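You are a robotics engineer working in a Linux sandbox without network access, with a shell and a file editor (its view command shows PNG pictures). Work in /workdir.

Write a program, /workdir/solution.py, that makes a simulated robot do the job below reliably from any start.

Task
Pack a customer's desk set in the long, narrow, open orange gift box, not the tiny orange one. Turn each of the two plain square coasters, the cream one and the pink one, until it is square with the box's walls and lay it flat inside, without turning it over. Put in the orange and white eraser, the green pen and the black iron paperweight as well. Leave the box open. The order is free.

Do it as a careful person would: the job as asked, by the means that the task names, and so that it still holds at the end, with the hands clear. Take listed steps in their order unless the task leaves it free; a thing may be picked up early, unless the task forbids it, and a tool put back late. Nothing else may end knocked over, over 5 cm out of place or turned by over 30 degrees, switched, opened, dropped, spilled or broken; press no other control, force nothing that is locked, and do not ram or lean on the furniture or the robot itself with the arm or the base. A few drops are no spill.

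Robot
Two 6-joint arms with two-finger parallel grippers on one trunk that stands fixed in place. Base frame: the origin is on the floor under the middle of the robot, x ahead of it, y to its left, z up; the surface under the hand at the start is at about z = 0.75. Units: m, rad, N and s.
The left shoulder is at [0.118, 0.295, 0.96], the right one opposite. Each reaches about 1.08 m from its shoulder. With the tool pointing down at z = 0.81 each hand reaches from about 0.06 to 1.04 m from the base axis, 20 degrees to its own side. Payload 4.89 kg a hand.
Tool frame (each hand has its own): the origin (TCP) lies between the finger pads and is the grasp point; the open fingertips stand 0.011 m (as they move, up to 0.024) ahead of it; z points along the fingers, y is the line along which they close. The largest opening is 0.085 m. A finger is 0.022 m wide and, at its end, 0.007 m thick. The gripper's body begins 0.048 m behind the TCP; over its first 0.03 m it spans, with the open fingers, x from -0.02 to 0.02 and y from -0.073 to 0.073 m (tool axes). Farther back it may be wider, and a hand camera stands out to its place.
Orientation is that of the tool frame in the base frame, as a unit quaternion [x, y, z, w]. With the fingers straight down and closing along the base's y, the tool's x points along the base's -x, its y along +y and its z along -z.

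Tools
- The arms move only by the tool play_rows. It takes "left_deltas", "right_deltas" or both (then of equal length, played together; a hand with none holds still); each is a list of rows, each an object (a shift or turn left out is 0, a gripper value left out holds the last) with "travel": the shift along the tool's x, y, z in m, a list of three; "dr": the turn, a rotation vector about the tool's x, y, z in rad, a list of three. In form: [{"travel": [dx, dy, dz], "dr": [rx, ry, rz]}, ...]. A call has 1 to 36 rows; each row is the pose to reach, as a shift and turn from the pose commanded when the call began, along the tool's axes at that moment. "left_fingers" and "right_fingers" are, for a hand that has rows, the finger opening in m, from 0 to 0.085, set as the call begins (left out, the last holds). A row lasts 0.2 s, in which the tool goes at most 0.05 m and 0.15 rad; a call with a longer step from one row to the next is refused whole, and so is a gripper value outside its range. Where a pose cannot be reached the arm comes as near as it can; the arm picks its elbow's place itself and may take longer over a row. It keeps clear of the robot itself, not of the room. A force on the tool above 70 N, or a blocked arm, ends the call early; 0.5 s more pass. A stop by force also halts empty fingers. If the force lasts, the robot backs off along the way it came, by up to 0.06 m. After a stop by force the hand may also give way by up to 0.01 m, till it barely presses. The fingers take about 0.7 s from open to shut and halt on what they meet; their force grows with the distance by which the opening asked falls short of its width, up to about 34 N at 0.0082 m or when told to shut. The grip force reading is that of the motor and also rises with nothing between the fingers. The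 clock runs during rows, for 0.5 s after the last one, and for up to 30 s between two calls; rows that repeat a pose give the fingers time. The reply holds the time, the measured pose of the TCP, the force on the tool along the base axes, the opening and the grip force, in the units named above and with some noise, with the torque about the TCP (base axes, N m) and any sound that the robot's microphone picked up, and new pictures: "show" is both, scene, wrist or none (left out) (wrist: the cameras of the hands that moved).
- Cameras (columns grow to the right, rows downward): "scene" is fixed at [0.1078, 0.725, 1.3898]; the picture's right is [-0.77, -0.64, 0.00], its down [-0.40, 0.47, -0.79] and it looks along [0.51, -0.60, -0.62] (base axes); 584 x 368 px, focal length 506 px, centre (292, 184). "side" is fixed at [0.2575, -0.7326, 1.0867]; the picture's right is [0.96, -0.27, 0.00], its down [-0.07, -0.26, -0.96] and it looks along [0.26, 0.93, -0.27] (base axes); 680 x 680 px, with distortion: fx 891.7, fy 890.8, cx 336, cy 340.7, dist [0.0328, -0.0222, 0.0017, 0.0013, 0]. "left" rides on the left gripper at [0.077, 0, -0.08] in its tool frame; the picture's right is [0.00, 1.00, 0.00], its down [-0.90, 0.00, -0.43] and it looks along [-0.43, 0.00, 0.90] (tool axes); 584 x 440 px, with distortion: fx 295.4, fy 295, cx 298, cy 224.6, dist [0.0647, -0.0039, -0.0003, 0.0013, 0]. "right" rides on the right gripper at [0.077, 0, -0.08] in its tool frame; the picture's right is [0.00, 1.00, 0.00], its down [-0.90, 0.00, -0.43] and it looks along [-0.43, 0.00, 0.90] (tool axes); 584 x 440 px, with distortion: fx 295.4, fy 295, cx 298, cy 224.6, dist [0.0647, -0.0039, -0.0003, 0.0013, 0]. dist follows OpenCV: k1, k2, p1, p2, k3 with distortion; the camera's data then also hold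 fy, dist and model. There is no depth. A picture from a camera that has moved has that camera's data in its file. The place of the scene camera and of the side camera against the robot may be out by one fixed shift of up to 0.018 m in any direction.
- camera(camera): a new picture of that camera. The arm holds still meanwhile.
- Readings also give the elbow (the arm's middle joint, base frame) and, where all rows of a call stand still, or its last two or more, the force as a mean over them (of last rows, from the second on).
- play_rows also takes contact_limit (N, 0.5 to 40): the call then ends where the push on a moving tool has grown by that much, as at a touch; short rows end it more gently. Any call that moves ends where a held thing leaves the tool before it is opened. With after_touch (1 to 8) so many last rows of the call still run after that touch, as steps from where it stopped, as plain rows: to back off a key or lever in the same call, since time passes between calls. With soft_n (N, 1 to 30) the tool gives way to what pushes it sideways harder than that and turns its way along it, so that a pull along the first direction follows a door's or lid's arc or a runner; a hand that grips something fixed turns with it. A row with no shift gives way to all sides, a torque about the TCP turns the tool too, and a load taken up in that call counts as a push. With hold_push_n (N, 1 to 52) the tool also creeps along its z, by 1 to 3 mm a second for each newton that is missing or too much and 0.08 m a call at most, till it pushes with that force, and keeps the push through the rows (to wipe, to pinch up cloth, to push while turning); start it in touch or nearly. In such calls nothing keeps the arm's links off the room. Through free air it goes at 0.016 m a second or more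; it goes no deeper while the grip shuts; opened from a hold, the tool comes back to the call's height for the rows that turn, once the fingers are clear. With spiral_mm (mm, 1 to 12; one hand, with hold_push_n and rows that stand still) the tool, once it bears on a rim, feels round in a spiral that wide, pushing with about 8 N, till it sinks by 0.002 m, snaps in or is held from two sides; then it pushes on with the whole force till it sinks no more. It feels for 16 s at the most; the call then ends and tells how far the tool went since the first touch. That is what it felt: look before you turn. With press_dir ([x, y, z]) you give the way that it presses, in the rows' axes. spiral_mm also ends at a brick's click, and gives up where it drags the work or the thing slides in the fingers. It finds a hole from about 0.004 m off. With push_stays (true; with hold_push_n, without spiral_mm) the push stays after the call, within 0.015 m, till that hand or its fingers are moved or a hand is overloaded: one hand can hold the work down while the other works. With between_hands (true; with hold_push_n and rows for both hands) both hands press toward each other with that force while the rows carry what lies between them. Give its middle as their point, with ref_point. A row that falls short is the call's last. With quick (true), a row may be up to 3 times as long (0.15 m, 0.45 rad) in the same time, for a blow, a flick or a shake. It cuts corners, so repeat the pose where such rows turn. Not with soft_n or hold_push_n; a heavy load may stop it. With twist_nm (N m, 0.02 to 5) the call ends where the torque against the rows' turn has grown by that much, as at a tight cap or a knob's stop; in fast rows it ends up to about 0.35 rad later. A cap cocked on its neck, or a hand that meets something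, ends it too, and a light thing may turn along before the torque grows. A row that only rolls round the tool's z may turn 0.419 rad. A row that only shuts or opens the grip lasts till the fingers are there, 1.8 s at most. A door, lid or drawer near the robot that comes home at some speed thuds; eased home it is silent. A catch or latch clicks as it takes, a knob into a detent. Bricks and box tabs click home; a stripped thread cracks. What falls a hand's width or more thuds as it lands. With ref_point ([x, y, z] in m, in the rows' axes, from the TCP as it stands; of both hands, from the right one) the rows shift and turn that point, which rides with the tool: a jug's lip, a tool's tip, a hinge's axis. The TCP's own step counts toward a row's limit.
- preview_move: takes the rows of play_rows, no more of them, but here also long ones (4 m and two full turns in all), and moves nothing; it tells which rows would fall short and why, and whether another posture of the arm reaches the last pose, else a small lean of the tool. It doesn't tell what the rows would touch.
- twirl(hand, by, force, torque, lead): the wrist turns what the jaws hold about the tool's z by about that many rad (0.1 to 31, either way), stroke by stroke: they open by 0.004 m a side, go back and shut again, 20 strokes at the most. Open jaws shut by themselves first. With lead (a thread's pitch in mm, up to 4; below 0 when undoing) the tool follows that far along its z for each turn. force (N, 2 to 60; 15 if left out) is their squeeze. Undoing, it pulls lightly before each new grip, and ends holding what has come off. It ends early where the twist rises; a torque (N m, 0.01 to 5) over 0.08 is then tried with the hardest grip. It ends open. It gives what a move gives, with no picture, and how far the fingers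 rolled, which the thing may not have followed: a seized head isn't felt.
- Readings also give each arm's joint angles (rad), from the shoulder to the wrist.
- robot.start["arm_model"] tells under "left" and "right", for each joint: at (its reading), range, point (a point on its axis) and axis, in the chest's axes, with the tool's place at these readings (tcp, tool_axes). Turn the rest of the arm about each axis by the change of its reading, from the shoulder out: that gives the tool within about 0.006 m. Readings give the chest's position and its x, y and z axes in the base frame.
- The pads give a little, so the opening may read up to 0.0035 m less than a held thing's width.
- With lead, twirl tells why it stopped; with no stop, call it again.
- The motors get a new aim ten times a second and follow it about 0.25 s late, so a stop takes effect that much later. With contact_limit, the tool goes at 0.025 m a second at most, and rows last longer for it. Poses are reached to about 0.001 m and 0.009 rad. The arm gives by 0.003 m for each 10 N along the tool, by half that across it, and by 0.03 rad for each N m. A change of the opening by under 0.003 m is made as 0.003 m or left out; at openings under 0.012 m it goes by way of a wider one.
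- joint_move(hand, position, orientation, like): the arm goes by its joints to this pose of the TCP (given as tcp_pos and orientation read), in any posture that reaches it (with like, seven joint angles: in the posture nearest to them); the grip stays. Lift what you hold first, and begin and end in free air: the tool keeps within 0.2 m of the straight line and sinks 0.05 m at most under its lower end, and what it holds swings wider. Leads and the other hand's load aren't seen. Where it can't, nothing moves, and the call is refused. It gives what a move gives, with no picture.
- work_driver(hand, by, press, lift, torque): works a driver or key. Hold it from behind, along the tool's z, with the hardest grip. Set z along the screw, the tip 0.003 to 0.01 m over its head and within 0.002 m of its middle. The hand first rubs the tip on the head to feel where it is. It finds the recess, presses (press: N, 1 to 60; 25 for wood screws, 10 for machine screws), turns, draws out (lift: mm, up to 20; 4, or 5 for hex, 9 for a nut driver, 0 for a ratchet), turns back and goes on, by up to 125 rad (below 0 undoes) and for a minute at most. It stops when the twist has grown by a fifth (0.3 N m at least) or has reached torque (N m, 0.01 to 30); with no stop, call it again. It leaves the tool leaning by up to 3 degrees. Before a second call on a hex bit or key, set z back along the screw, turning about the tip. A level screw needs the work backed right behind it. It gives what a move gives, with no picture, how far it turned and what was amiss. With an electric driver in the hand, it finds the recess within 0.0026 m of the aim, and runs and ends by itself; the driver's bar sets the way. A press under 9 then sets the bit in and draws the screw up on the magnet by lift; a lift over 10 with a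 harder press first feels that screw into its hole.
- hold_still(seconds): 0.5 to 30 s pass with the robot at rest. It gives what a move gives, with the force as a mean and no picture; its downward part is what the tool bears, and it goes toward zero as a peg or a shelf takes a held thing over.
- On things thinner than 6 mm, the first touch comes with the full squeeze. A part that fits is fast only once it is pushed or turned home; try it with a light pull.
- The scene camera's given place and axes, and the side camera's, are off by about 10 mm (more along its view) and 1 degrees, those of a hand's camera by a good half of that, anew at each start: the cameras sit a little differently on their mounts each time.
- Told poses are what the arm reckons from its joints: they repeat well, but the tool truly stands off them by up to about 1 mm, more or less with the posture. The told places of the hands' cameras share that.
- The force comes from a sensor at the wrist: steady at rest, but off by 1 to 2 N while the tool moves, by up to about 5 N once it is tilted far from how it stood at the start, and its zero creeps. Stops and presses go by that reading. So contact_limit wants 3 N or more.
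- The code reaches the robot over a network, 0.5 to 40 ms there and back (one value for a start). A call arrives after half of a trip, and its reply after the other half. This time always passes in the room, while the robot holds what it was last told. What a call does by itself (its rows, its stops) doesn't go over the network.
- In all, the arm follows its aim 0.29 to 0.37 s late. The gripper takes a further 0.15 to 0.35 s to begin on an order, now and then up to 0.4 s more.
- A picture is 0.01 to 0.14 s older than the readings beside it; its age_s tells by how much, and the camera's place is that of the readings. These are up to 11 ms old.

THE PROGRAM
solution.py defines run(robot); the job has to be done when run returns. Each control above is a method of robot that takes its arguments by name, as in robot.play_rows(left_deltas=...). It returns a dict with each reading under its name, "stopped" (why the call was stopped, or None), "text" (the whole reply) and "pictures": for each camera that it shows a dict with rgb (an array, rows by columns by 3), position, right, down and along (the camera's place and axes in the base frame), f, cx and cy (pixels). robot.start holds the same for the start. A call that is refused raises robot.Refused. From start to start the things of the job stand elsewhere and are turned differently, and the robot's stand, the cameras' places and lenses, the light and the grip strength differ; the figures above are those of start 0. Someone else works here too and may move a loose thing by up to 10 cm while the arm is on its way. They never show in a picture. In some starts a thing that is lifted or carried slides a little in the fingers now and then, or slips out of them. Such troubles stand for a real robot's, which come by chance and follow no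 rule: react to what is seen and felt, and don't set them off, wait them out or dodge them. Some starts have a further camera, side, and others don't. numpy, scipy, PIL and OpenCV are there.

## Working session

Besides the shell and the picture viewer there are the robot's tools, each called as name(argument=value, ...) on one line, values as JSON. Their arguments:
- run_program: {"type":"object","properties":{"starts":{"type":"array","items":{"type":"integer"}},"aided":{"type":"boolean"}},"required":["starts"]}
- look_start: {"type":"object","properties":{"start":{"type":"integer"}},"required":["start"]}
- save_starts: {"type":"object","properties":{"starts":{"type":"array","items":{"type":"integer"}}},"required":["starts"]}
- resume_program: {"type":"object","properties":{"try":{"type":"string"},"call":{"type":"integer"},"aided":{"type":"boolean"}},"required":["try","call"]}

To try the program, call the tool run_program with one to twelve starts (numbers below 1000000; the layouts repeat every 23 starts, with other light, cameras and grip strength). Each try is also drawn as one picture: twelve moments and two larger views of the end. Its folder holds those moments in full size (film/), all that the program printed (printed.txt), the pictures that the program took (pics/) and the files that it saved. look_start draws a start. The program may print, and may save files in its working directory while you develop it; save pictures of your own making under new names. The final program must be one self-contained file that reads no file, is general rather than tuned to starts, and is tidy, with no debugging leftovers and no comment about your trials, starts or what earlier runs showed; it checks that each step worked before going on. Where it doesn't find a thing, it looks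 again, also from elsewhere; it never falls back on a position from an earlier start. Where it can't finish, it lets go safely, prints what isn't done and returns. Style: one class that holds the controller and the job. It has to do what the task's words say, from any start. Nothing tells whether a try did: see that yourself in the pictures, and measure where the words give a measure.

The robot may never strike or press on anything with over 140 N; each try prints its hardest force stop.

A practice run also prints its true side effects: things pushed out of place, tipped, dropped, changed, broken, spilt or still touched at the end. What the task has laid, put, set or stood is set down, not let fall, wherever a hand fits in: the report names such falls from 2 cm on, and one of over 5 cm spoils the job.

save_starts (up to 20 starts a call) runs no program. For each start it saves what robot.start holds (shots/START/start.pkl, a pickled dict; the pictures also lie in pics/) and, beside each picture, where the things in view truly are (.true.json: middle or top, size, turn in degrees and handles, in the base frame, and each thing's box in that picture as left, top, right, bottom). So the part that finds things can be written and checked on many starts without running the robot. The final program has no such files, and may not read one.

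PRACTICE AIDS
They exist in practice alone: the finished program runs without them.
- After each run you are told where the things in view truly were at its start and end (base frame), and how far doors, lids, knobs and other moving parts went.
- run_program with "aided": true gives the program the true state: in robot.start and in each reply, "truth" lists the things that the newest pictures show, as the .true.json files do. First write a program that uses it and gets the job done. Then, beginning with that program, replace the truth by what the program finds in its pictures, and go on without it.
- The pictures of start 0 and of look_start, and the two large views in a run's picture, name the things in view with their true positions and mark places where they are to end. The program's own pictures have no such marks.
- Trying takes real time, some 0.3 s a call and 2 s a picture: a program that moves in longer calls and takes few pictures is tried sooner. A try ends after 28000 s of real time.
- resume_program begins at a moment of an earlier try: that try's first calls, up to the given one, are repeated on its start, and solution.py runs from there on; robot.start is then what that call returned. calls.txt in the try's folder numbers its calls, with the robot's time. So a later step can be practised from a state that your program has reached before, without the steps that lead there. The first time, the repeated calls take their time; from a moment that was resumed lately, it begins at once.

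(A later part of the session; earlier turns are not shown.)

```bash
cd /workdir; cat dev/p2_vision.py
```

```text
# ---------------------------------------------------------------- cameras

def make_view(picture, pose, opening):
    """A hand camera's picture with its colour maps; the camera's place is as told until remount corrects it."""
    smooth = cv2.GaussianBlur(picture["rgb"].astype(np.float32), (0, 0), 0.7)
    log = np.log(smooth + 8)
    lens = np.array([[picture["f"], 0, picture["cx"]], [0, picture.get("fy", picture["f"]), picture["cy"]], [0, 0, 1]])
    told = Rotation.from_matrix(np.column_stack([picture["right"], picture["down"], picture["along"]])).as_matrix()
    view = SimpleNamespace(rgb=picture["rgb"], lens=lens, dist=np.array(picture.get("dist", np.zeros(5)), float),
                           told=(np.array(picture["position"]), told), pose=pose, opening=opening,
                           red=log[..., 0] - log[..., 1], warm=log[..., 0] - log[..., 2], light=log[..., :2].max(2),
                           glow=(smooth[..., 0] - 1.4 * smooth[..., 1]) / 200)
    return remount(view, np.zeros(6))


def remount(view, mount):
    """Corrects a view by the camera's shift and turn on its mount, and marks what the fingers hide."""
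    view.eye = view.told[0] + view.told[1] @ mount[:3]
    view.axes = view.told[1] @ Rotation.from_rotvec(mount[3:]).as_matrix()
    view.clear = np.ones(view.rgb.shape[:2], np.float32)
    half, tip = view.opening / 2, fingertip(view.opening)
    pad = ((-0.014, 0.014), (half - 0.003, half + 0.014), (tip - 0.042, tip + 0.003))
    links = ((-0.023, 0.023), (half - 0.003, half + 0.04), (-0.055, tip - 0.036))
    palm = ((-0.023, 0.023), (0.0, 0.07), (-0.058, -0.036))
    for part, side in itertools.product((pad, links, palm), (1, -1)):
        corners = in_tool(view.pose, np.array(list(itertools.product(*part))) * [1, side, 1])
        cv2.fillConvexPoly(view.clear, cv2.convexHull(project(view, corners).astype(np.int32)), 0)
    return view


def project(view, points):
    seen = (points - view.eye) @ view.axes
    x, y = (seen[..., k] / np.maximum(seen[..., 2], 1e-3) for k in (0, 1))
    r2 = np.minimum(x * x + y * y, 3.0)
    k1, k2, p1, p2, k3 = view.dist
    gain = 1 + r2 * (k1 + r2 * (k2 + r2 * k3))
    bent = np.stack([x * gain + 2 * p1 * x * y + p2 * (r2 + 2 * x * x),
                     y * gain + 2 * p2 * x * y + p1 * (r2 + 2 * y * y)], -1)
    return bent * view.lens[[0, 1], [0, 1]] + view.lens[:2, 2]


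def sample(image, pixels):
    return cv2.remap(image, pixels.astype(np.float32), None, cv2.INTER_LINEAR, borderMode=cv2.BORDER_CONSTANT)


def grid(area, z, cell):
    """Points on a level plane; area is (x from, x to, y from, y to), x grows by column and y by row."""
    x, y = np.meshgrid(np.arange(area[0], area[1], cell), np.arange(area[2], area[3], cell))
    return np.dstack([x, y, np.full_like(x, z)])


def around(place, reach):
    return place[0] - reach, place[0] + reach, place[1] - reach, place[1] + reach


def ramp(value, low, high):
    return np.clip((value - low) / (high - low), 0, 1)


def calibrate(views, area):
    """The shift and turn of a camera on its mount under which the views agree, and how many matches back it."""
    sift = cv2.SIFT_create(contrastThreshold=0.02, enable_precise_upscale=True)
    height, cell, mount = TOP + 0.005, 0.001, np.zeros(6)
    plane = grid(area, height, cell)

    def features(view):
        pixels = project(remount(view, mount), plane)
        grey = sample(view.rgb, pixels)[..., 1:].mean(2).astype(np.uint8)
        usable = cv2.erode((sample(view.clear, pixels) > 0.99).astype(np.uint8), np.ones((15, 15)))
        keys = {key.pt: key for key in sift.detect(grey, usable) if key.size < 25}
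        keys = sorted(keys.values(), key=lambda key: -key.response)[:1200]
        if len(keys) < 10:
            return None
        for key in keys:
            key.angle = 0
        keys, looks = sift.compute(grey, keys)
        points = plane[0, 0] + np.array([[*key.pt, 0] for key in keys]) * cell
        return SimpleNamespace(told=view.told, points=points, looks=looks, rays=(points - view.eye) @ view.axes)

    def matched(a, b, gate):
        unlike = (a.looks ** 2).sum(1)[:, None] + (b.looks ** 2).sum(1) - 2 * a.looks @ b.looks.T
        unlike[np.linalg.norm(a.points[:, None] - b.points, axis=2) > gate] = 600 ** 2
        best, rows = np.argsort(unlike, 1)[:, :2], np.arange(len(unlike))
        first, second = unlike[rows, best[:, 0]], unlike[rows, best[:, 1]]
        good = (first < 0.5 * second) & (first < 250 ** 2) & (unlike.argmin(0)[best[:, 0]] == rows)
        return (a.told, a.rays[good]), (b.told, b.rays[best[good, 0]])

    def misses(guess, pairs):
        """By how much the two rays of each match pass each other, in half millimetres."""
        turn, result = Rotation.from_rotvec(guess[3:]).as_matrix(), [guess[:3] / 0.01, guess[3:] / 0.02]
        for pair in pairs:
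            eyes = [told[0] + told[1] @ guess[:3] for told, _ in pair]
            rays = [rays @ (told[1] @ turn).T for told, rays in pair]
            across = np.cross(*rays)
            result.append(across @ (eyes[0] - eyes[1]) / np.linalg.norm(across, axis=1) / 0.0005)
        return np.concatenate(result)

    for gate in (0.04, 0.012):
        found = [item for item in map(features, views) if item]
        pairs = [matched(a, b, gate) for a, b in itertools.combinations(found, 2)]
        for softness in (6, 1):
            mount = least_squares(misses, mount, loss="cauchy", f_scale=softness, x_scale=0.01, args=(pairs,)).x
    return mount, int((np.abs(misses(mount, pairs)) < 2).sum())


# ---------------------------------------------------------------- finding things

def front_edge(views):
    """The counter's front edge as (x at y = 0, slope), from views taken above the counter; None if not seen."""
    points = []
    for view in views:
        plane = grid((0.3, view.eye[0] - 0.005, view.eye[1] - 0.25, view.eye[1] + 0.25), TOP, 0.001)[::5]
        if plane.shape[1] < 30:
            continue
        pixels = project(view, plane)
        green = np.log(sample(view.rgb, pixels)[..., 1] + 8.0)
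        seen = cv2.erode(sample(view.clear, pixels), np.ones((1, 15))) > 0.99
        rise = cv2.filter2D(green, -1, np.array([[-1, -1, -1, 0, 1, 1, 1]]) / 3) * seen
        for row, column in enumerate(rise.argmax(1)):
            if rise[row, column] > 0.25:
                points.append(plane[row, column, :2])
    if len(points) < 40:
        return None
    x, y = np.array(points).T
    lines = [(x0, slope) for x0 in np.arange(0.3, 0.7, 0.001) for slope in np.arange(-0.15, 0.151, 0.005)]
    x0, slope = max(lines, key=lambda line: (np.abs(x - line[0] - line[1] * y) < 0.002).sum())
    near = np.abs(x - x0 - slope * y) < 0.003
    return np.polyfit(y[near], x[near], 1)[::-1] if near.sum() >= 40 and np.ptp(y[near]) > 0.25 else None


def wood(view, edge):
    """The counter's warmth of colour and its lightness in this view."""
    pixels = project(view, grid((edge + 0.02, edge + 0.4, view.eye[1] - 0.35, view.eye[1] + 0.35), TOP, 0.006))
    red, warm, light = (sample(image, pixels) for image in (view.red, view.warm, view.light))
    plain = (sample(view.clear, pixels) > 0.99) & (red > -0.02) & (red < 0.5) & (warm > 0.4) & (warm < 1.2)
    return (np.median(warm[plain]), np.median(light[plain])) if plain.sum() > 30 else (0.75, 5.2)


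def colour_maps(view, edge):
    """For each pixel, from 0 to 1, how well it fits each colour of the things."""
    warm, light = wood(view, edge)
    blue = view.light - view.warm
    return {"pale": ramp(-view.warm, -warm - 0.5, 0.0) * (warm + 0.5),
            "white": ramp(warm - view.warm, 0.15, 0.3) * ramp(view.light, light - 1.0, light - 0.7),
            "orange": ramp(view.warm - warm, 0.4, 0.75) * ramp(-view.red, -1.1, -0.9),
            "scarlet": ramp(view.red, 0.45, 0.8),
            "green": ramp(-view.red, 0.1, 0.3),
            "dark": ramp(light - view.light, 0.5, 0.9) * ramp(-view.red, -0.6, -0.4),
            "busy": ramp(np.abs(cv2.GaussianBlur(blue, (0, 0), 1) - cv2.GaussianBlur(blue, (0, 0), 2.5)), 0.015, 0.06),
            "light": view.light - light, "clear": view.clear}


def patch(along, across, round_=False):
    """Points that cover a rectangle, or the disc within it, in a thing's own axes."""
    points = grid((along[0], along[1] + 1e-6, across[0], across[1] + 1e-6), 0.0, 0.001).reshape(-1, 3)
    return points[np.linalg.norm(points, axis=1) <= along[1]] if round_ else points


def frame(length, width, gap, band):
    """The four strips outside a rectangle, or inside it for a gap and band below zero."""
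    ends, sides = (sorted([half + gap, half + gap + band]) for half in (length / 2, width / 2))
    end, side = patch(ends, (-0.4 * width, 0.4 * width)), patch((-0.42 * length, 0.42 * length), sides)
    return [end, side, -end, -side]


def coaster_score(mean):
    """A plain square that is paler than what lies round it; one side may touch something as pale."""
    inner, outer, face = frame(0.09, 0.09, -0.002, -0.003), frame(0.09, 0.09, 0.002, 0.003), patch(*[(-0.04, 0.04)] * 2)
    sides = np.sort([ramp(mean("pale", a) - mean("pale", b), 0.02, 0.3) for a, b in zip(inner, outer)], axis=0)
    sides = 0.15 * sides[0] + 0.65 * sides[1] + 0.1 * (sides[2] + sides[3])
    return sides * ramp(-mean("busy", face), -0.25, -0.08) * ramp(mean("clear", face), 0.85, 0.95)


def box_score(mean):
    """A scarlet rim of the box's size with no more scarlet outside."""
    inner, outer = frame(0.202, 0.11, -0.002, -0.006), frame(0.202, 0.11, 0.006, 0.012)
    return np.mean([mean("scarlet", a) - 0.7 * mean("scarlet", b) for a, b in zip(inner, outer)], axis=0)


def pen_score(mean):
    """A thin green barrel with a black grip in line with it."""
    line, flank = (-0.002, 0.002), patch((-0.06, 0.05), (0.009, 0.013))
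    barrel, grip = mean("green", patch((-0.06, 0.02), line)), mean("dark", patch((0.022, 0.053), line))
    flanks = np.vstack([flank, flank * [1, -1, 1]])
    return np.sqrt(np.maximum(barrel * grip, 0)) - mean("green", flanks) - 0.5 * mean("dark", flanks)


def eraser_score(mean):
    """An orange sleeve with a white end, lying flat or on its narrow side."""
    width, beside = (-0.005, 0.005), np.vstack(frame(0.062, 0.022, 0.007, 0.004))
    sleeve, end = mean("orange", patch((-0.028, 0.007), width)), mean("white", patch((0.011, 0.029), width))
    lighter = mean("light", patch((0.011, 0.029), width)) - mean("light", patch((-0.052, -0.034), width))
    return (np.sqrt(np.maximum(sleeve * end, 0)) - 0.6 * mean("orange", beside) - 0.4 * mean("white", beside)
            - 0.1 * ramp(-lighter, -0.1, 0.1))


def paperweight_score(mean):
    """A black disc."""
    ring = patch(*[(-0.041, 0.041)] * 2, round_=True)
    disc, ring = ring[np.linalg.norm(ring, axis=1) < 0.027], ring[np.linalg.norm(ring, axis=1) > 0.034]
    return mean("dark", disc) - mean("dark", ring) - 2 * (1 - mean("clear", disc))


# For each thing: its score, the height at which to look, its period in yaw, the yaw step and the cell size.
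SEARCH = {"coaster": (coaster_score, 0.002, np.pi / 2, rad(5), 0.002),
          "box": (box_score, 0.056, np.pi, rad(6), 0.004),
          "pen": (pen_score, 0.005, 2 * np.pi, rad(4), 0.002),
          "eraser": (eraser_score, 0.009, 2 * np.pi, rad(10), 0.002),
          "paperweight": (paperweight_score, 0.009, 2 * np.pi, 2 * np.pi, 0.002)}


def candidates(view, maps, name, area, base, count):
    """The best places for a thing that stands at the height base, each with its score."""
    score, height, period, step, cell = SEARCH[name]
    plane = grid(area, base + height, cell)
    pixels = project(view, plane)
    clear = sample(view.clear, pixels)
    flat = {key: sample(image, pixels) * clear for key, image in maps.items()}
    yaws = np.arange(0, period - 1e-6, step)

    def mean(key, points, yaw):
        cells = np.rint(put((0, 0, yaw), points)[:, :2] / cell).astype(int)
        reach = np.abs(cells).max()
        kernel = np.zeros((2 * reach + 1,) * 2, np.float32)
        np.add.at(kernel, (cells[:, 1] + reach, cells[:, 0] + reach), 1 / len(cells))
        return cv2.filter2D(flat[key], -1, kernel, borderType=cv2.BORDER_CONSTANT)

    scores = np.array([score(lambda key, points: mean(key, points, yaw)) for yaw in yaws])
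    best, result = scores.max(0), []
    for _ in range(count):
        row, column = np.unravel_index(best.argmax(), best.shape)
        if best[row, column] < 0.4:
            break
        result.append((np.array([*plane[row, column, :2], yaws[scores[:, row, column].argmax()]]), best[row, column]))
        best[np.linalg.norm(plane - plane[row, column], axis=2) < 0.04] = 0
    return result


def fit_outline(view, image, body, place, to_base, reaches, contrast):
    """Moves a convex body until its outline lies where the image drops; gives the place and the share that fits.

    to_base(place, points) takes points of the body to the base frame; reaches are the distances to search by turns.
    """
    place, swell, share = np.array(place, float), 0.0, 0.0
    for reach in reaches:
        corners = (to_base(place, body) - view.eye) @ view.axes
        ring = body[cv2.convexHull((corners[:, :2] / corners[:, 2:]).astype(np.float32), returnPoints=False)[:, 0]]
        points, ahead = [], []
        for a, b in zip(ring, np.roll(ring, -1, axis=0)):
            count = int(np.linalg.norm(b - a) / 0.003)
            points += [a + (b - a) * (k + 0.5) / count for k in range(count)]
            ahead += [(b - a) / np.linalg.norm(b - a) * 1e-4] * count
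        points = np.array(points)
        pixels = project(view, to_base(place, points))
        outward = (project(view, to_base(place, points + ahead)) - pixels) @ [[0, -1], [1, 0]]
        outward /= np.linalg.norm(outward, axis=1, keepdims=True)
        zoom = view.lens[0, 0] / corners[:, 2].mean()
        span = max(3.0, reach * zoom)
        offsets = np.arange(-span - 1.5, span + 1.6, 0.25)
        probes = pixels[:, None] + offsets[:, None] * outward[:, None]
        profile = sample(image, probes)
        drop, offsets = profile[:, :-12] - profile[:, 12:], offsets[6:-6]
        peak = (drop * np.exp(-0.5 * (offsets / span) ** 2)).argmax(1)
        strength = drop[np.arange(len(drop)), peak]
        weight = np.maximum(drop - 0.6 * strength[:, None], 0) * (np.abs(offsets - offsets[peak, None]) < 3) + 1e-9
        found = (weight * offsets).sum(1) / weight.sum(1)
        usable = (strength > contrast) & (sample(view.clear, probes).min(1) > 0.99)
        scale = np.array([0.001, 0.001, 0.02])
        slopes = [((project(view, to_base(place + nudge, points)) - pixels) * outward).sum(1) for nudge in np.diag(scale)]
        slopes, change = np.column_stack([*slopes, np.ones(len(points))]), np.array([0, 0, 0, swell])
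        for tolerance in np.geomspace(span, 0.6, 8):
            trust = usable / (1 + ((found - slopes @ change) / tolerance) ** 2) ** 2
            damping = np.diag([0.02, 0.02, 0.02, 0.1 * len(points)])
            change = np.linalg.solve(slopes.T * trust @ slopes + damping, slopes.T * trust @ found)
        place, swell = place + change[:3] * scale, change[3]
        share = np.mean(usable & (np.abs(found - slopes @ change) < max(1.3, 0.001 * zoom)))
    return place, share


def settle(view, maps, name, place, base, reaches=(0.006, 0.004, 0.003)):
    """A thing's exact place by its outline, and the share of the outline that was seen."""
    rim = np.array([0.028 * level(a) + z * UP for a in np.arange(0, 2 * np.pi, np.pi / 10) for z in (0.001, 0.012)])
    barrel = np.array([(x, *0.005 * (level(a)[:2] + [0, 1])) for a in rad(np.arange(0, 360, 30)) for x in (-0.064, 0.053)])
    length, width, height = SIZE[name]
    flat, on_side = cuboid(length, width, height), cuboid(length, height, width)
    image, bodies, contrast = {"coaster": (-view.warm, [flat], 0.06),
                               "box": (view.glow, [flat], 0.08),
                               "pen": (np.maximum(maps["green"], maps["dark"]), [barrel], 0.3),
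                               "eraser": (np.maximum(maps["orange"], maps["white"]), [flat, on_side], 0.3),
                               "paperweight": (maps["dark"], [rim], 0.3)}[name]
    return max((fit_outline(view, image, body, place, lambda at, points: put(at, points) + base * UP, reaches, contrast)
                for body in bodies), key=lambda fit: fit[1])


def find(view, edge, name, area, base):
    """The things of this name within the area, best first, as (place, quality from 0 to 1)."""
    maps, result = colour_maps(view, edge), []
    for place, score in candidates(view, maps, name, area, base, 4):
        if name == "box":
            place, _ = settle(view, maps, name, place, base, (0.02, 0.01))
        place, share = settle(view, maps, name, place, base)
        if all(apart(place, other) > 0.02 for other, _ in result):
            result.append((place, score * share))
    return sorted(result, key=lambda item: -item[1])


def coaster_contrast(view, place):
    """How clearly a coaster, part hidden, shows at this place: by one edge of each of its two pairs."""
    def coolness(strip):
        pixels = project(view, put(place, strip)[None] + (TOP + 0.002) * UP)
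        seen = sample(view.clear, pixels) > 0.99
        return -np.median(sample(view.warm, pixels)[seen]) if seen.sum() > 20 else np.nan

    sides = [coolness(a) - coolness(b) for a, b in zip(frame(0.09, 0.09, -0.003, -0.004), frame(0.09, 0.09, 0.003, 0.004))]
    return np.nan_to_num(sides).reshape(2, 2).max(0).min()


def label_contrast(view, place, base):
    """How clearly the eraser's label shows along the middle of its top."""
    strip = put(place, grid((-0.024, 0.002, -0.002, 0.0021), base + SIZE["eraser"][2], 0.0005))
    return np.ptp(np.percentile(sample(view.light, project(view, strip)), (10, 90)))


def leaning_coaster(view, edge, box, near, flat):
    """The rough place of a pale sheet near a point that is none of the coasters seen flat; None if there is none."""
    shown, cell, sheets = view.clear.copy(), 0.002, []
    for place in flat:
        outline = project(view, put(place, cuboid(0.098, 0.098, 0.006)) + TOP * UP)
        cv2.fillConvexPoly(shown, cv2.convexHull(outline.astype(np.int32)), 0)
    plane = grid(around(near, 0.16), TOP + SIZE["box"][2] / 2, cell)
    pixels, limit = project(view, plane), wood(view, edge)[0] + np.where(covers("box", box, plane), 0.25, -0.17)
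    pale = (sample(view.warm, pixels) < limit) & (sample(shown, pixels) > 0.99)
    pale = cv2.morphologyEx(pale.astype(np.uint8), cv2.MORPH_OPEN, np.ones((5, 5)))
    for contour in cv2.findContours(pale, cv2.RETR_EXTERNAL, cv2.CHAIN_APPROX_SIMPLE)[0]:
        middle, sides, angle = cv2.minAreaRect(contour)
        place = np.array([*(plane[0, 0, :2] + np.array(middle) * cell), rad(angle)])
        if cv2.contourArea(contour) * cell ** 2 > 0.002 and 0.07 < max(sides) * cell < 0.125 and apart(place, near) < 0.09:
            sheets.append(place)
    return min(sheets, key=lambda place: apart(place, near), default=None)


def free_room(view, front, area, name=None, place=None):
    """A function that tells how far points are from whatever lies on the counter, bar the thing named at its place."""
    cell, maps = 0.002, colour_maps(view, front[0])
    plane = grid(area, TOP + 0.003, cell)
    pixels = project(view, plane)
    taken = np.max([sample(maps[key], pixels) for key in ("white", "orange", "scarlet", "green", "dark")], 0) > 0.5
    taken = (taken | (sample(view.clear, pixels) < 0.99)) & (own(front, plane)[..., 0] > 0.004)
    if name:
        taken &= ~covers(name, place, plane, 0.004)
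    taken = cv2.morphologyEx(taken.astype(np.uint8), cv2.MORPH_CLOSE, np.ones((5, 5)))
    taken = cv2.morphologyEx(taken, cv2.MORPH_OPEN, np.ones((3, 3)))
    room = (cv2.distanceTransform(1 - taken, cv2.DIST_L2, 5) - cv2.distanceTransform(taken, cv2.DIST_L2, 5)) * cell
    return lambda points: sample(room, (points[..., :2] - plane[0, 0, :2]) / cell)
```

```bash
cd /workdir; cat dev/p3_reach.py; sed -n 1,330p dev/p4_job.py
```

```text
# ---------------------------------------------------------------- reach and clearance

def arm_balls(hand, pose):
    """Balls (x, y, z, radius) that cover the arm's links, elbow up; None if it can't take the pose with ease."""
    mirror, base = np.array([1, -SIDE[hand], 1]), np.array([0.06, -0.42, 0.96])
    tool_x, _, tool_z = axes(pose).T * mirror
    wrist = pose[:3] * mirror - 0.242 * tool_z - base
    pan = np.arctan2(wrist[1], wrist[0]) - np.arcsin(min(0.134 / np.hypot(*wrist[:2]), 1))
    out, across = level(pan), level(pan + np.pi / 2)
    if abs(tool_z @ across) > 0.96:
        return None
    link = np.cross(tool_z, across) / np.linalg.norm(np.cross(tool_z, across))
    knuckle = wrist - 0.1 * link
    ahead, up = knuckle @ out, knuckle[2]
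    bend = np.arccos(np.clip((ahead ** 2 + up ** 2 - 0.425 ** 2 - 0.392 ** 2) / (2 * 0.425 * 0.392), -1, 1))
    shoulder = np.arctan2(ahead, up) - np.arctan2(0.392 * np.sin(bend), 0.425 + 0.392 * np.cos(bend))
    nod = wrap(shoulder + bend - np.arctan2(link @ out, link[2]) + np.pi / 2 - 1.8)
    roll = np.arctan2(tool_x @ np.cross(link, tool_z), -tool_x @ link)
    if not (0.4 < bend < 2.8 and abs(nod) < 2.8 and abs(roll) < 2.9):
        return None
    elbow = 0.425 * (np.sin(shoulder) * out + np.cos(shoulder) * UP)
    links = ((elbow, knuckle - 0.127 * across, 9), (knuckle - 0.147 * across, knuckle, 4), (knuckle, wrist, 3),
             (wrist - 0.02 * tool_z, wrist + 0.1 * tool_z, 4))
    centres = (np.vstack([np.linspace(*ends) for ends in links]) + base) * mirror
    return np.column_stack([centres, np.full(len(centres), 0.045)])


def hand_balls(pose, opening):
    """Balls that cover the gripper and its camera."""
    half, tip = opening / 2, fingertip(opening)
    finger = ((0.007, half + 0.004, tip - 0.004, 0.004), (0.007, half + 0.005, tip - 0.012, 0.005),
              (0.007, half + 0.006, tip - 0.021, 0.006), (0.007, half + 0.011, tip - 0.031, 0.007),
              (0.013, half + 0.0075, tip - 0.0445, 0.007), (0.007, half + 0.018, tip - 0.041, 0.007),
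              (0.007, half + 0.0257, tip - 0.051, 0.007), (0.007, half / 2 + 0.042, -0.052, 0.009),
              (0.007, 0.057 + 0.06 * opening, -0.063 - 0.28 * opening, 0.009))
    balls = np.array([(x * a, y * b, z, radius) for x, y, z, radius in finger for a in (1, -1) for b in (1, -1)]
                     + [(0, 0, -0.088, 0.04), (0, 0, -0.125, 0.042), (0.055, 0, -0.1, 0.02)]
                     + [(x, y, z, 0.02) for x, z in ((0.082, -0.092), (-0.042, -0.095), (-0.042, -0.118))
                        for y in (0.012, -0.012)])
    return np.column_stack([in_tool(pose, balls[:, :3]), balls[:, 3]])


def block(place, along, across, height):
    """An upright block, by its ranges in a place's own axes."""
    return place, *np.array([along, across, height]).T


def box_walls(box):
    length, width, height = SIZE["box"][0] / 2, SIZE["box"][1] / 2, (TOP, TOP + SIZE["box"][2])
    return ([block(box, sorted((s * length, s * (length - WALL))), (-width, width), height) for s in (1, -1)]
            + [block(box, (-length, length), sorted((s * width, s * (width - WALL))), height) for s in (1, -1)])


def thing_blocks(name, place, base):
    length, width, height = SIZE[name]
    if name == "paperweight":
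        return [block(place, (-0.01, 0.01), (-0.01, 0.01), (base, base + height))] + [
            block((*place[:2], yaw), (-0.027, 0.027), (-0.011, 0.011), (base, base + 0.016)) for yaw in rad([0, 45, 90, 135])]
    return [block(place, (-length / 2, length / 2), (-width / 2, width / 2), (base, base + height))]


def clearance(balls, blocks):
    least = 1.0
    for place, low, high in blocks:
        points = own(place, balls[:, :3])
        out = np.maximum(low - points, points - high)
        least = min(least, (np.linalg.norm(np.maximum(out, 0), axis=1) + np.minimum(out.max(1), 0) - balls[:, 3]).min())
    return least


# ---------------------------------------------------------------- ways to hold things

def hand_over(place, height, opening, lean):
    """The hand pose over a place at which the lowest corner of the leaning fingers is at this height."""
    return aimed((*place[:2], height + 0.011 * abs(np.sin(lean)) + 0.005 * np.cos(lean)), fingertip(opening) - 0.005, place[2], lean)


def grips(name, place, base):
    """The hand poses that hold a solid thing, each with the width between the fingers."""
    leans = rad([0, 10, 20, 30, 35] if name == "paperweight" else [0, 10, -10, 20, -20])
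    for (hold, width, lowest), turn, lean in itertools.product(HOLDS[name], (0.0, np.pi), leans):
        x, y, yaw = within(place, hold)
        if abs(wrap(yaw + turn)) < MAX_HEADING:
            yield hand_over((x, y, wrap(yaw + turn)), base + lowest, width, lean), width


def backed(pose, distance):
    return aimed(pose[:3], distance, *pose[3:])


def carried(pose, place, goal):
    """The hand pose that takes what it holds from one place to another."""
    return np.array([*put(goal, own(place, pose[:3])), wrap(pose[3] + goal[2] - place[2]), *pose[4:]])


def in_hand(pose, place, points):
    """Points of a coaster that lies at this place between the fingers: x along them, y across."""
    return in_tool(pose, put(place, points)[..., [1, 2, 0]])


def under_coaster(far, yaw, slope, pitch, depth, opening):
    """The hand pose whose lower finger reaches by depth under the near edge of a coaster that rises from far."""
    near = far + SIZE["coaster"][0] * (np.sin(slope) * UP - np.cos(slope) * level(yaw))
    pose = np.array([*near, yaw - np.pi / 2, 0.0, np.pi / 2 - pitch])
    return shifted(pose, axes(pose) @ [0.0, opening / 2, depth - fingertip(opening)])


# ---------------------------------------------------------------- the job

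class Packer:
    """Drives the two arms through the job; a step that fails raises RuntimeError and is tried afresh."""

    def __init__(self, robot):
        self.robot = robot
        self.reading = robot.start
        self.mounts = {hand: np.zeros(6) for hand in SIDE}
        self.front = None       # a place on the counter's front edge, turned toward the wall
        self.fixed = []         # blocks that stand for the furniture and the stock
        self.box = None         # its place, with x along the way in which the coasters go in
        self.loose = {}         # where the solid things were last seen before they are packed
        self.packed = {}        # and where in the box they lie afterwards
        self.coasters = 0       # how many lie in the box
        self.load = None        # what a hand holds
        self.lost = {}          # where things went missing from the hand

    # ------------------------------------------------------------ moving

    def pose(self, hand):
        return pose_of(self.reading[hand + "_tcp_pos"], Rotation.from_quat(self.reading[hand + "_orientation"]).as_matrix())

    def opening(self, hand):
        return float(np.clip(self.reading[hand + "_width"], 0, OPEN))

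    def play(self, hand, corners, step=0.045, opening=None, rest=0, **options):
        """Moves along straight lines through the poses; gives False if the robot stopped on the way."""
        poses = [self.pose(hand)]
        for corner in corners:
            poses += between(poses[-1], corner, step, min(0.13, 4 * step))
        poses = poses[1:] + poses[-1:] * rest
        while poses:
            start, count = self.pose(hand), 20 if len(poses) > 22 else len(poses)
            rows = [{"travel": ((pose[:3] - start[:3]) @ axes(start)).tolist(),
                     "dr": Rotation.from_matrix(axes(start).T @ axes(pose)).as_rotvec().tolist()} for pose in poses[:count]]
            fingers = {} if opening is None else {hand + "_fingers": float(opening)}
            self.reading = self.robot.play_rows(**{hand + "_deltas": rows}, **fingers, **options)
            self.check_load()
            reached, poses, opening = poses[count - 1], poses[count:], None
            if self.reading["stopped"]:
                return False
            if np.linalg.norm(self.pose(hand)[:3] - reached[:3]) > 0.008 and "hold_push_n" not in options:
                raise RuntimeError(f"the {hand} hand fell short")
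        return True

    def check_load(self):
        load = self.load
        if load and self.opening(load.hand) < load.width / 2:
            self.lost[load.name], self.load = in_tool(self.pose(load.hand), load.points.mean(0)), None
            raise RuntimeError(f"the {load.name} is gone from the fingers")

    def move(self, hand, corners, **options):
        """A move that has to arrive."""
        if not self.play(hand, corners, **options):
            raise RuntimeError(f"the {hand} hand was {self.reading['stopped']}")

    def lower(self, hand, goal, early, late):
        """Lowers the hand, gently from early over the goal to late under it; tells whether it touched there."""
        self.move(hand, [shifted(goal, early * UP)], step=0.01, contact_limit=5)
        return not self.play(hand, [shifted(goal, -late * UP)], step=0.002, contact_limit=3)

    def touch_down(self, hand, goal, early, late):
        if not self.lower(hand, goal, early, late):
            raise RuntimeError(f"the {hand} hand felt nothing under it")

    def rise(self, hand, height, **options):
        self.move(hand, [shifted(self.pose(hand), height * UP)], step=0.015, **options)

    def fingers(self, hand, opening):
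        self.move(hand, [self.pose(hand)], opening=opening)

    def holds(self, hand):
        return self.load is not None and self.load.hand == hand

    def gap(self, hand, pose, opening, blocks):
        """How far the arm, the hand and its load keep from the blocks; -1 if the pose is out of reach."""
        arm = arm_balls(hand, pose)
        if arm is None:
            return -1.0
        balls = [arm, hand_balls(pose, opening)]
        if self.holds(hand):
            balls.append(np.column_stack([in_tool(pose, self.load.points), np.zeros(len(self.load.points))]))
        return clearance(np.vstack(balls), blocks)

    def surroundings(self, without=None):
        """Blocks for all that is known to stand on the counter."""
        blocks = self.fixed + (box_walls(self.box) if self.box is not None else [])
        for name, place in self.loose.items():
            blocks += thing_blocks(name, place, self.ground(place)) if name != without else []
        for name, spot in self.packed.items():
            blocks += thing_blocks(name, within(self.box, spot), TOP + FLOOR + 0.004)
        return blocks

    def routes(self, start, goal):
        """Ways between two poses, simplest first: up, across and down, if need be by the counter's front."""
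        lanes = [np.inf] + ([self.front[0] + 0.12, self.front[0]] if self.fixed else [])
        for lane, rise in itertools.product(lanes, (0.0, 0.03, None, 0.07, 0.15)):
            ends = [end if rise is None else shifted(end, (max(start[2], goal[2]) + rise - end[2]) * UP) for end in (start, goal)]
            vias = [np.array([min(end[0], lane), *end[1:]]) for end in ends]
            corners = [start, ends[0], *vias, ends[1], goal]
            yield [b for a, b in zip(corners, corners[1:]) if np.abs(b - a).max() > 1e-4] or [goal]

    def travel(self, hand, goal, opening=None, alone=True):
        """Goes through free air by a clear route; alone, it sends the other arm out of the way first."""
        if alone:
            self.park("left" if hand == "right" else "right")
        opening = None if self.holds(hand) else opening
        start, blocks, width = self.pose(hand), self.surroundings(), max(self.opening(hand), opening or 0.0)
        enough, tried = min(0.012, max(0.0, self.gap(hand, goal, width, blocks) - 0.002)), []
        for corners in self.routes(start, goal):
            poses = [pose for a, b in zip([start] + corners, corners) for pose in between(a, b, 0.02, 0.1)]
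            tried.append((min(self.gap(hand, pose, width, blocks) for pose in poses), corners))
            if tried[-1][0] >= enough:
                break
        room, corners = max(tried, key=lambda route: route[0])
        if room < min(0.0, self.gap(hand, start, width, blocks)):
            raise RuntimeError(f"the {hand} hand finds no clear way")
        self.move(hand, corners, step=0.025 if self.holds(hand) else 0.045, opening=opening)

    def park(self, hand):
        goal = np.array([0.4, 0.65 * SIDE[hand], 1.1, 0.0, 0.0, 0.0])
        if np.linalg.norm(self.pose(hand)[:3] - goal[:3]) > 0.02:
            self.travel(hand, goal, alone=False)

    # ------------------------------------------------------------ looking

    def picture(self, hand):
        self.move(hand, [self.pose(hand)], rest=1)
        picture = self.robot.camera(camera=hand)["pictures"][hand]
        return remount(make_view(picture, self.pose(hand), self.opening(hand)), self.mounts[hand])

    def look_at(self, point, distance, hands=("right", "left")):
        """A picture of a point on the counter from above, by the first of the hands that gets there."""
        for slant, hand, lean in itertools.product((0, 20, 35), hands, (-10, 5, 20, 35)):
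            pose = aimed((*point[:2], TOP), distance, 0.0, rad(lean), -SIDE[hand] * rad(slant))
            if self.gap(hand, pose, OPEN, self.surroundings()) > 0.025:
                self.travel(hand, pose, opening=OPEN)
                return self.picture(hand)
        raise RuntimeError("no camera gets a view of the place")

    def see(self, view, name, area, least=0.5, base=TOP):
        """The places of such things within the area, best first; coasters in the box count only on its floor."""
        area = (max(area[0], self.front[0] - 0.07), min(area[1], self.front[0] + DEPTH), *area[2:])
        found = [place for place, quality in find(view, self.front[0], name, area, base) if quality > least]
        return [place for place in found if name != "coaster" or self.in_box(place) == (base > TOP)]

    def in_box(self, place):
        return self.box is not None and covers("box", self.box, place)

    def ground(self, place):
        return TOP + FLOOR * self.in_box(place)

    def search(self, name, near=None):
        """Looks for a thing near a place and all over the counter, and then again from nearer."""
        points = [] if near is None else [near]
        points += [put(self.front, (x, y, 0)) for x in (0.1, 0.3) for y in (0.0, 0.25, -0.25, 0.5)]
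        for (distance, least), point in itertools.product(((0.26, 0.5), (0.18, 0.3)), points):
            try:
                view = self.look_at(point, distance, ("left", "right") if point[1] > 0.15 else ("right", "left"))
            except RuntimeError:
                continue
            for place in self.see(view, name, around(point, 0.3), least):
                return place
        raise RuntimeError(f"no {name} is to be seen")

    def note_box(self, place):
        facing = rad(55) if self.box is None else self.box[2]
        self.box = np.array([*place[:2], facing + wrap(place[2] - facing, np.pi)])

    def box_stays(self, view):
        """Whether the part of the box that a view shows is where it was."""
        place, share = settle(view, colour_maps(view, self.front[0]), "box", self.box, TOP)
        return share > 0.28 and apart(place, self.box) < 0.005

    def look_in_box(self):
        """Finds the box anew and gives a picture from right over it."""
        for _ in range(3):
            box, view = self.box, self.look_at(self.box, 0.22)
            found = self.see(view, "box", around(box, 0.25))
            self.note_box(found[0] if found else self.search("box", box))
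            if found and apart(box, self.box) < 0.03:
                break
        return view

    def survey(self):
        """Calibrates both hand cameras, then finds the counter's edge, the box and the solid things."""
        views, matches = {hand: [] for hand in SIDE}, {}
        for shift in (0.0, -0.05, 0.05):
            for hand in SIDE:
                for x, y, distance, *angles in SURVEY[hand]:
                    self.travel(hand, aimed((x - abs(shift), y + shift, TOP), distance, *rad(angles)), opening=OPEN)
                    views[hand].append(self.picture(hand))
                middle = np.mean([point[1] for point in SURVEY[hand]])
                self.mounts[hand], matches[hand] = calibrate(views[hand], (0.38, 0.92, middle - 0.38, middle + 0.38))
            corrected = [remount(view, self.mounts[hand]) for hand in ("right", "left") for view in views[hand]]
            edge = front_edge(corrected)
            if edge is not None and min(matches.values()) > 100:
                break
        else:
            raise RuntimeError("the cameras do not make out the counter")
        self.front, wide = np.array([edge[0], 0.0, -np.arctan(edge[1])]), (-2.0, 2.0)
        self.fixed = [block((0, 0, 0), (-0.15, 0.15), (-0.52, 0.52), (0.7, 0.8)),
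                      block(self.front, (DEPTH - 0.005, 1.0), wide, (TOP, 2.0)),
                      block(self.front, (DEPTH - SHELF_OUT - 0.004, 1.0), wide, (TOP + SHELF_UP, 2.0))]
        for name in ("box", *HOLDS):
            sightings = (self.see(view, name, around(view.eye, 0.4)) for view in corrected[::1 if name == "box" else -1])
            place = next((found[0] for found in sightings if found), None)
            if name == "box":
                self.note_box(self.search("box") if place is None else place)
            elif place is not None:
                self.loose[name] = place
        y = own(self.front, self.box)[1]
        self.fixed += [block(self.front, (x, 1.0), (-2.0, y + left), (TOP, TOP + height)) for x, left, height in STOCK]

    # ------------------------------------------------------------ the coasters

    def scoop_poses(self, place):
        """Where the right hand waits before an overhanging coaster, and the poses by which it raises it."""
        far = put(place, (0.045, 0.0, TOP))
        last = np.arcsin(np.sin(SCOOP_PITCH) - 0.018 * np.cos(SCOOP_PITCH) / 0.09)
        arc = [under_coaster(far, place[2], slope, SCOOP_PITCH, 0.02, 0.036) for slope in np.linspace(-0.02, last, 8)]
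        return shifted(arc[0], -0.03 * level(place[2])), arc

    def can_scoop(self, place):
        """Whether a coaster juts out far enough and squarely, with room for the hand."""
        (depth, _, yaw), (wait, arc) = relative(self.front, place), self.scoop_poses(place)
        return (EDGE_DEPTH - 0.009 < depth < EDGE_DEPTH + 0.005 and abs(yaw) < rad(15)
                and min(self.gap("right", pose, 0.036, self.surroundings()) for pose in (wait, arc[0], arc[-1])) > 0.01)

    def plan_slide(self, place, view):
        """The best way for a coaster to the edge: its cost, its places, and the point where it is blocked, if so."""
        room = free_room(view, self.front, around(place, 0.25), "coaster", place)
        rim = np.array([(a, b, 0) for a in np.linspace(-1, 1, 13) for b in np.linspace(-1, 1, 13) if max(abs(a), abs(b)) == 1])
        start, plans = relative(self.front, place), []
        for aside in np.arange(-0.14, 0.141, 0.01):
            goal = np.array([EDGE_DEPTH, start[1] + aside, 0.0])
            if not all(self.can_scoop(within(self.front, goal + [0, slack, 0])) for slack in (-0.012, 0.012)):
                continue
            for (out, across), turn in itertools.product(((0.5, 0.5), (0.0, 1.0)), (0.5, 0.0, 1.0)):
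                via = np.maximum(start + (goal - start) * [out, across, turn], [0.03, -np.inf, -np.inf])
                path = [within(self.front, corner) for corner in (start, via, goal)]
                legs = list(zip(path, path[1:]))
                points = np.array([put(step, rim * 0.045) for leg in legs for step in np.linspace(*leg, 12)])
                free = np.where(covers("coaster", place, points, 0.005), 1.0, room(points))
                unturned = sum(max(abs(a[2] - b[2]) - TURN_RATE * apart(a, b), 0) for a, b in legs)
                cost = (sum(apart(*leg) for leg in legs) + 20 * max(0.012 - free.min(), 0) + max(goal[1] - 0.12, 0)
                        + 0.5 * max(unturned - 0.05, 0))
                worst = points[np.unravel_index(free.argmin(), free.shape)]
                plans.append(SimpleNamespace(cost=cost, path=path, blocked=worst if free.min() < -0.001 else None))
        return min(plans, key=lambda plan: plan.cost, default=None)

    def slide(self, path):
        """Presses on a coaster and slides it along its places, unless it no longer lies at the first."""
        for opening, hand in itertools.product((0.036, 0.012), ("right", "left")):
            poses = [np.array([*put(place, (0.015, 0.0, TOP + 0.002 + fingertip(opening))), place[2], 0, 0]) for place in path]
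            if min(self.gap(hand, pose, opening, self.surroundings()) for pose in poses) > 0.002:
                break
        else:
            raise RuntimeError("no hand gets at the coaster")
        self.travel(hand, shifted(poses[0], 0.07 * UP), opening=opening)
        self.touch_down(hand, poses[0], 0.012, 0.008)
        if coaster_contrast(self.picture(hand), path[0]) > 0.12:
            self.play(hand, [self.pose(hand)], rest=2, hold_push_n=6)
            poses = [shifted(pose, (self.pose(hand)[2] - pose[2]) * UP) for pose in poses[1:]]
            self.play(hand, poses, step=0.008, rest=1, hold_push_n=6)
        self.rise(hand, 0.07)

    def bring_to_edge(self):
        """Slides the handiest coaster until it juts out over the edge, square with it; gives its place."""
        near = self.lost.pop("coaster", put(self.front, (0.1, own(self.front, self.box)[1] + 0.3, 0.0)))
        for _ in range(10):
            view = self.look_at(near, 0.22)
            places = [np.array([*place[:2], self.front[2] + wrap(place[2] - self.front[2], np.pi / 2)])
                      for place in self.see(view, "coaster", around(near, 0.25))]
            if not places:
                near = self.search("coaster")
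                continue
            ready = [place for place in places if self.can_scoop(place)]
            plans = [] if ready else [plan for place in places if (plan := self.plan_slide(place, view))]
            if not ready and not plans:
                raise RuntimeError("there is no room to take the coaster at the edge")
            plan = min(plans, key=lambda plan: plan.cost, default=None)
            place = ready[0] if ready else plan.path[0]
            if apart(place, near) > 0.12:
                near = place
            elif ready:
                return place
            elif blockers := [name for name, other in self.loose.items()
                              if plan.blocked is not None and covers(name, other, plan.blocked, 0.025)]:
                self.set_aside(blockers[0], keep_off=places)
            else:
                self.slide(plan.path)
                near = plan.path[-1]
        raise RuntimeError("the coaster would not come to the edge")

    def scoop(self, place):
        """Raises the jutting edge of a coaster on the lower finger until it lies along it, and shuts the hand."""
        wait, arc = self.scoop_poses(place)
        self.travel("right", shifted(wait, 0.1 * UP), opening=0.036)
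        self.move("right", [wait], step=0.02)
        self.move("right", arc[:1], step=0.005, contact_limit=4)
        self.move("right", arc[1:], step=0.01)
        self.fingers("right", 0.0)
        self.load = SimpleNamespace(hand="right", name="coaster", width=SIZE["coaster"][2], origin=place)
        self.note_coaster(np.array([0.051, 0.0, 0.0]))
        self.check_load()
        lifted = shifted(self.pose("right"), 0.01 * UP + 0.005 * level(place[2]))
        inward = shifted(lifted, 0.01 * UP + 0.025 * level(place[2]))
        clear = self.gap("right", inward, 0.0, self.surroundings()) > 0.005
        self.move("right", [lifted, inward] if clear else [lifted], step=0.012)

    def note_coaster(self, place):
        """Keeps how the coaster sits between the fingers."""
        self.load.place, self.load.points = place, put(place, ribs("coaster"))[:, [1, 2, 0]]

    def laying_pose(self, far, yaw):
        """The right hand's pose at which the held coaster stands on its far edge there, square with the yaw."""
        tool = axes(under_coaster(far, yaw, SCOOP_PITCH, SCOOP_PITCH, 0.0, 0.0)) @ spin((0, 1, 0), -self.load.place[2])
        return pose_of(far - tool @ put(self.load.place, (0.045, 0.0, 0.0))[[1, 2, 0]], tool)

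    def watch_coaster(self):
        """The left camera measures how the coaster sits in the right hand, and where the box stands under it."""
        held = self.pose("right")
        middle = in_hand(held, self.load.place, np.zeros(3))

        def facing(pose):
            sight = middle - in_tool(pose, (0.077, 0.0, -0.08))
```

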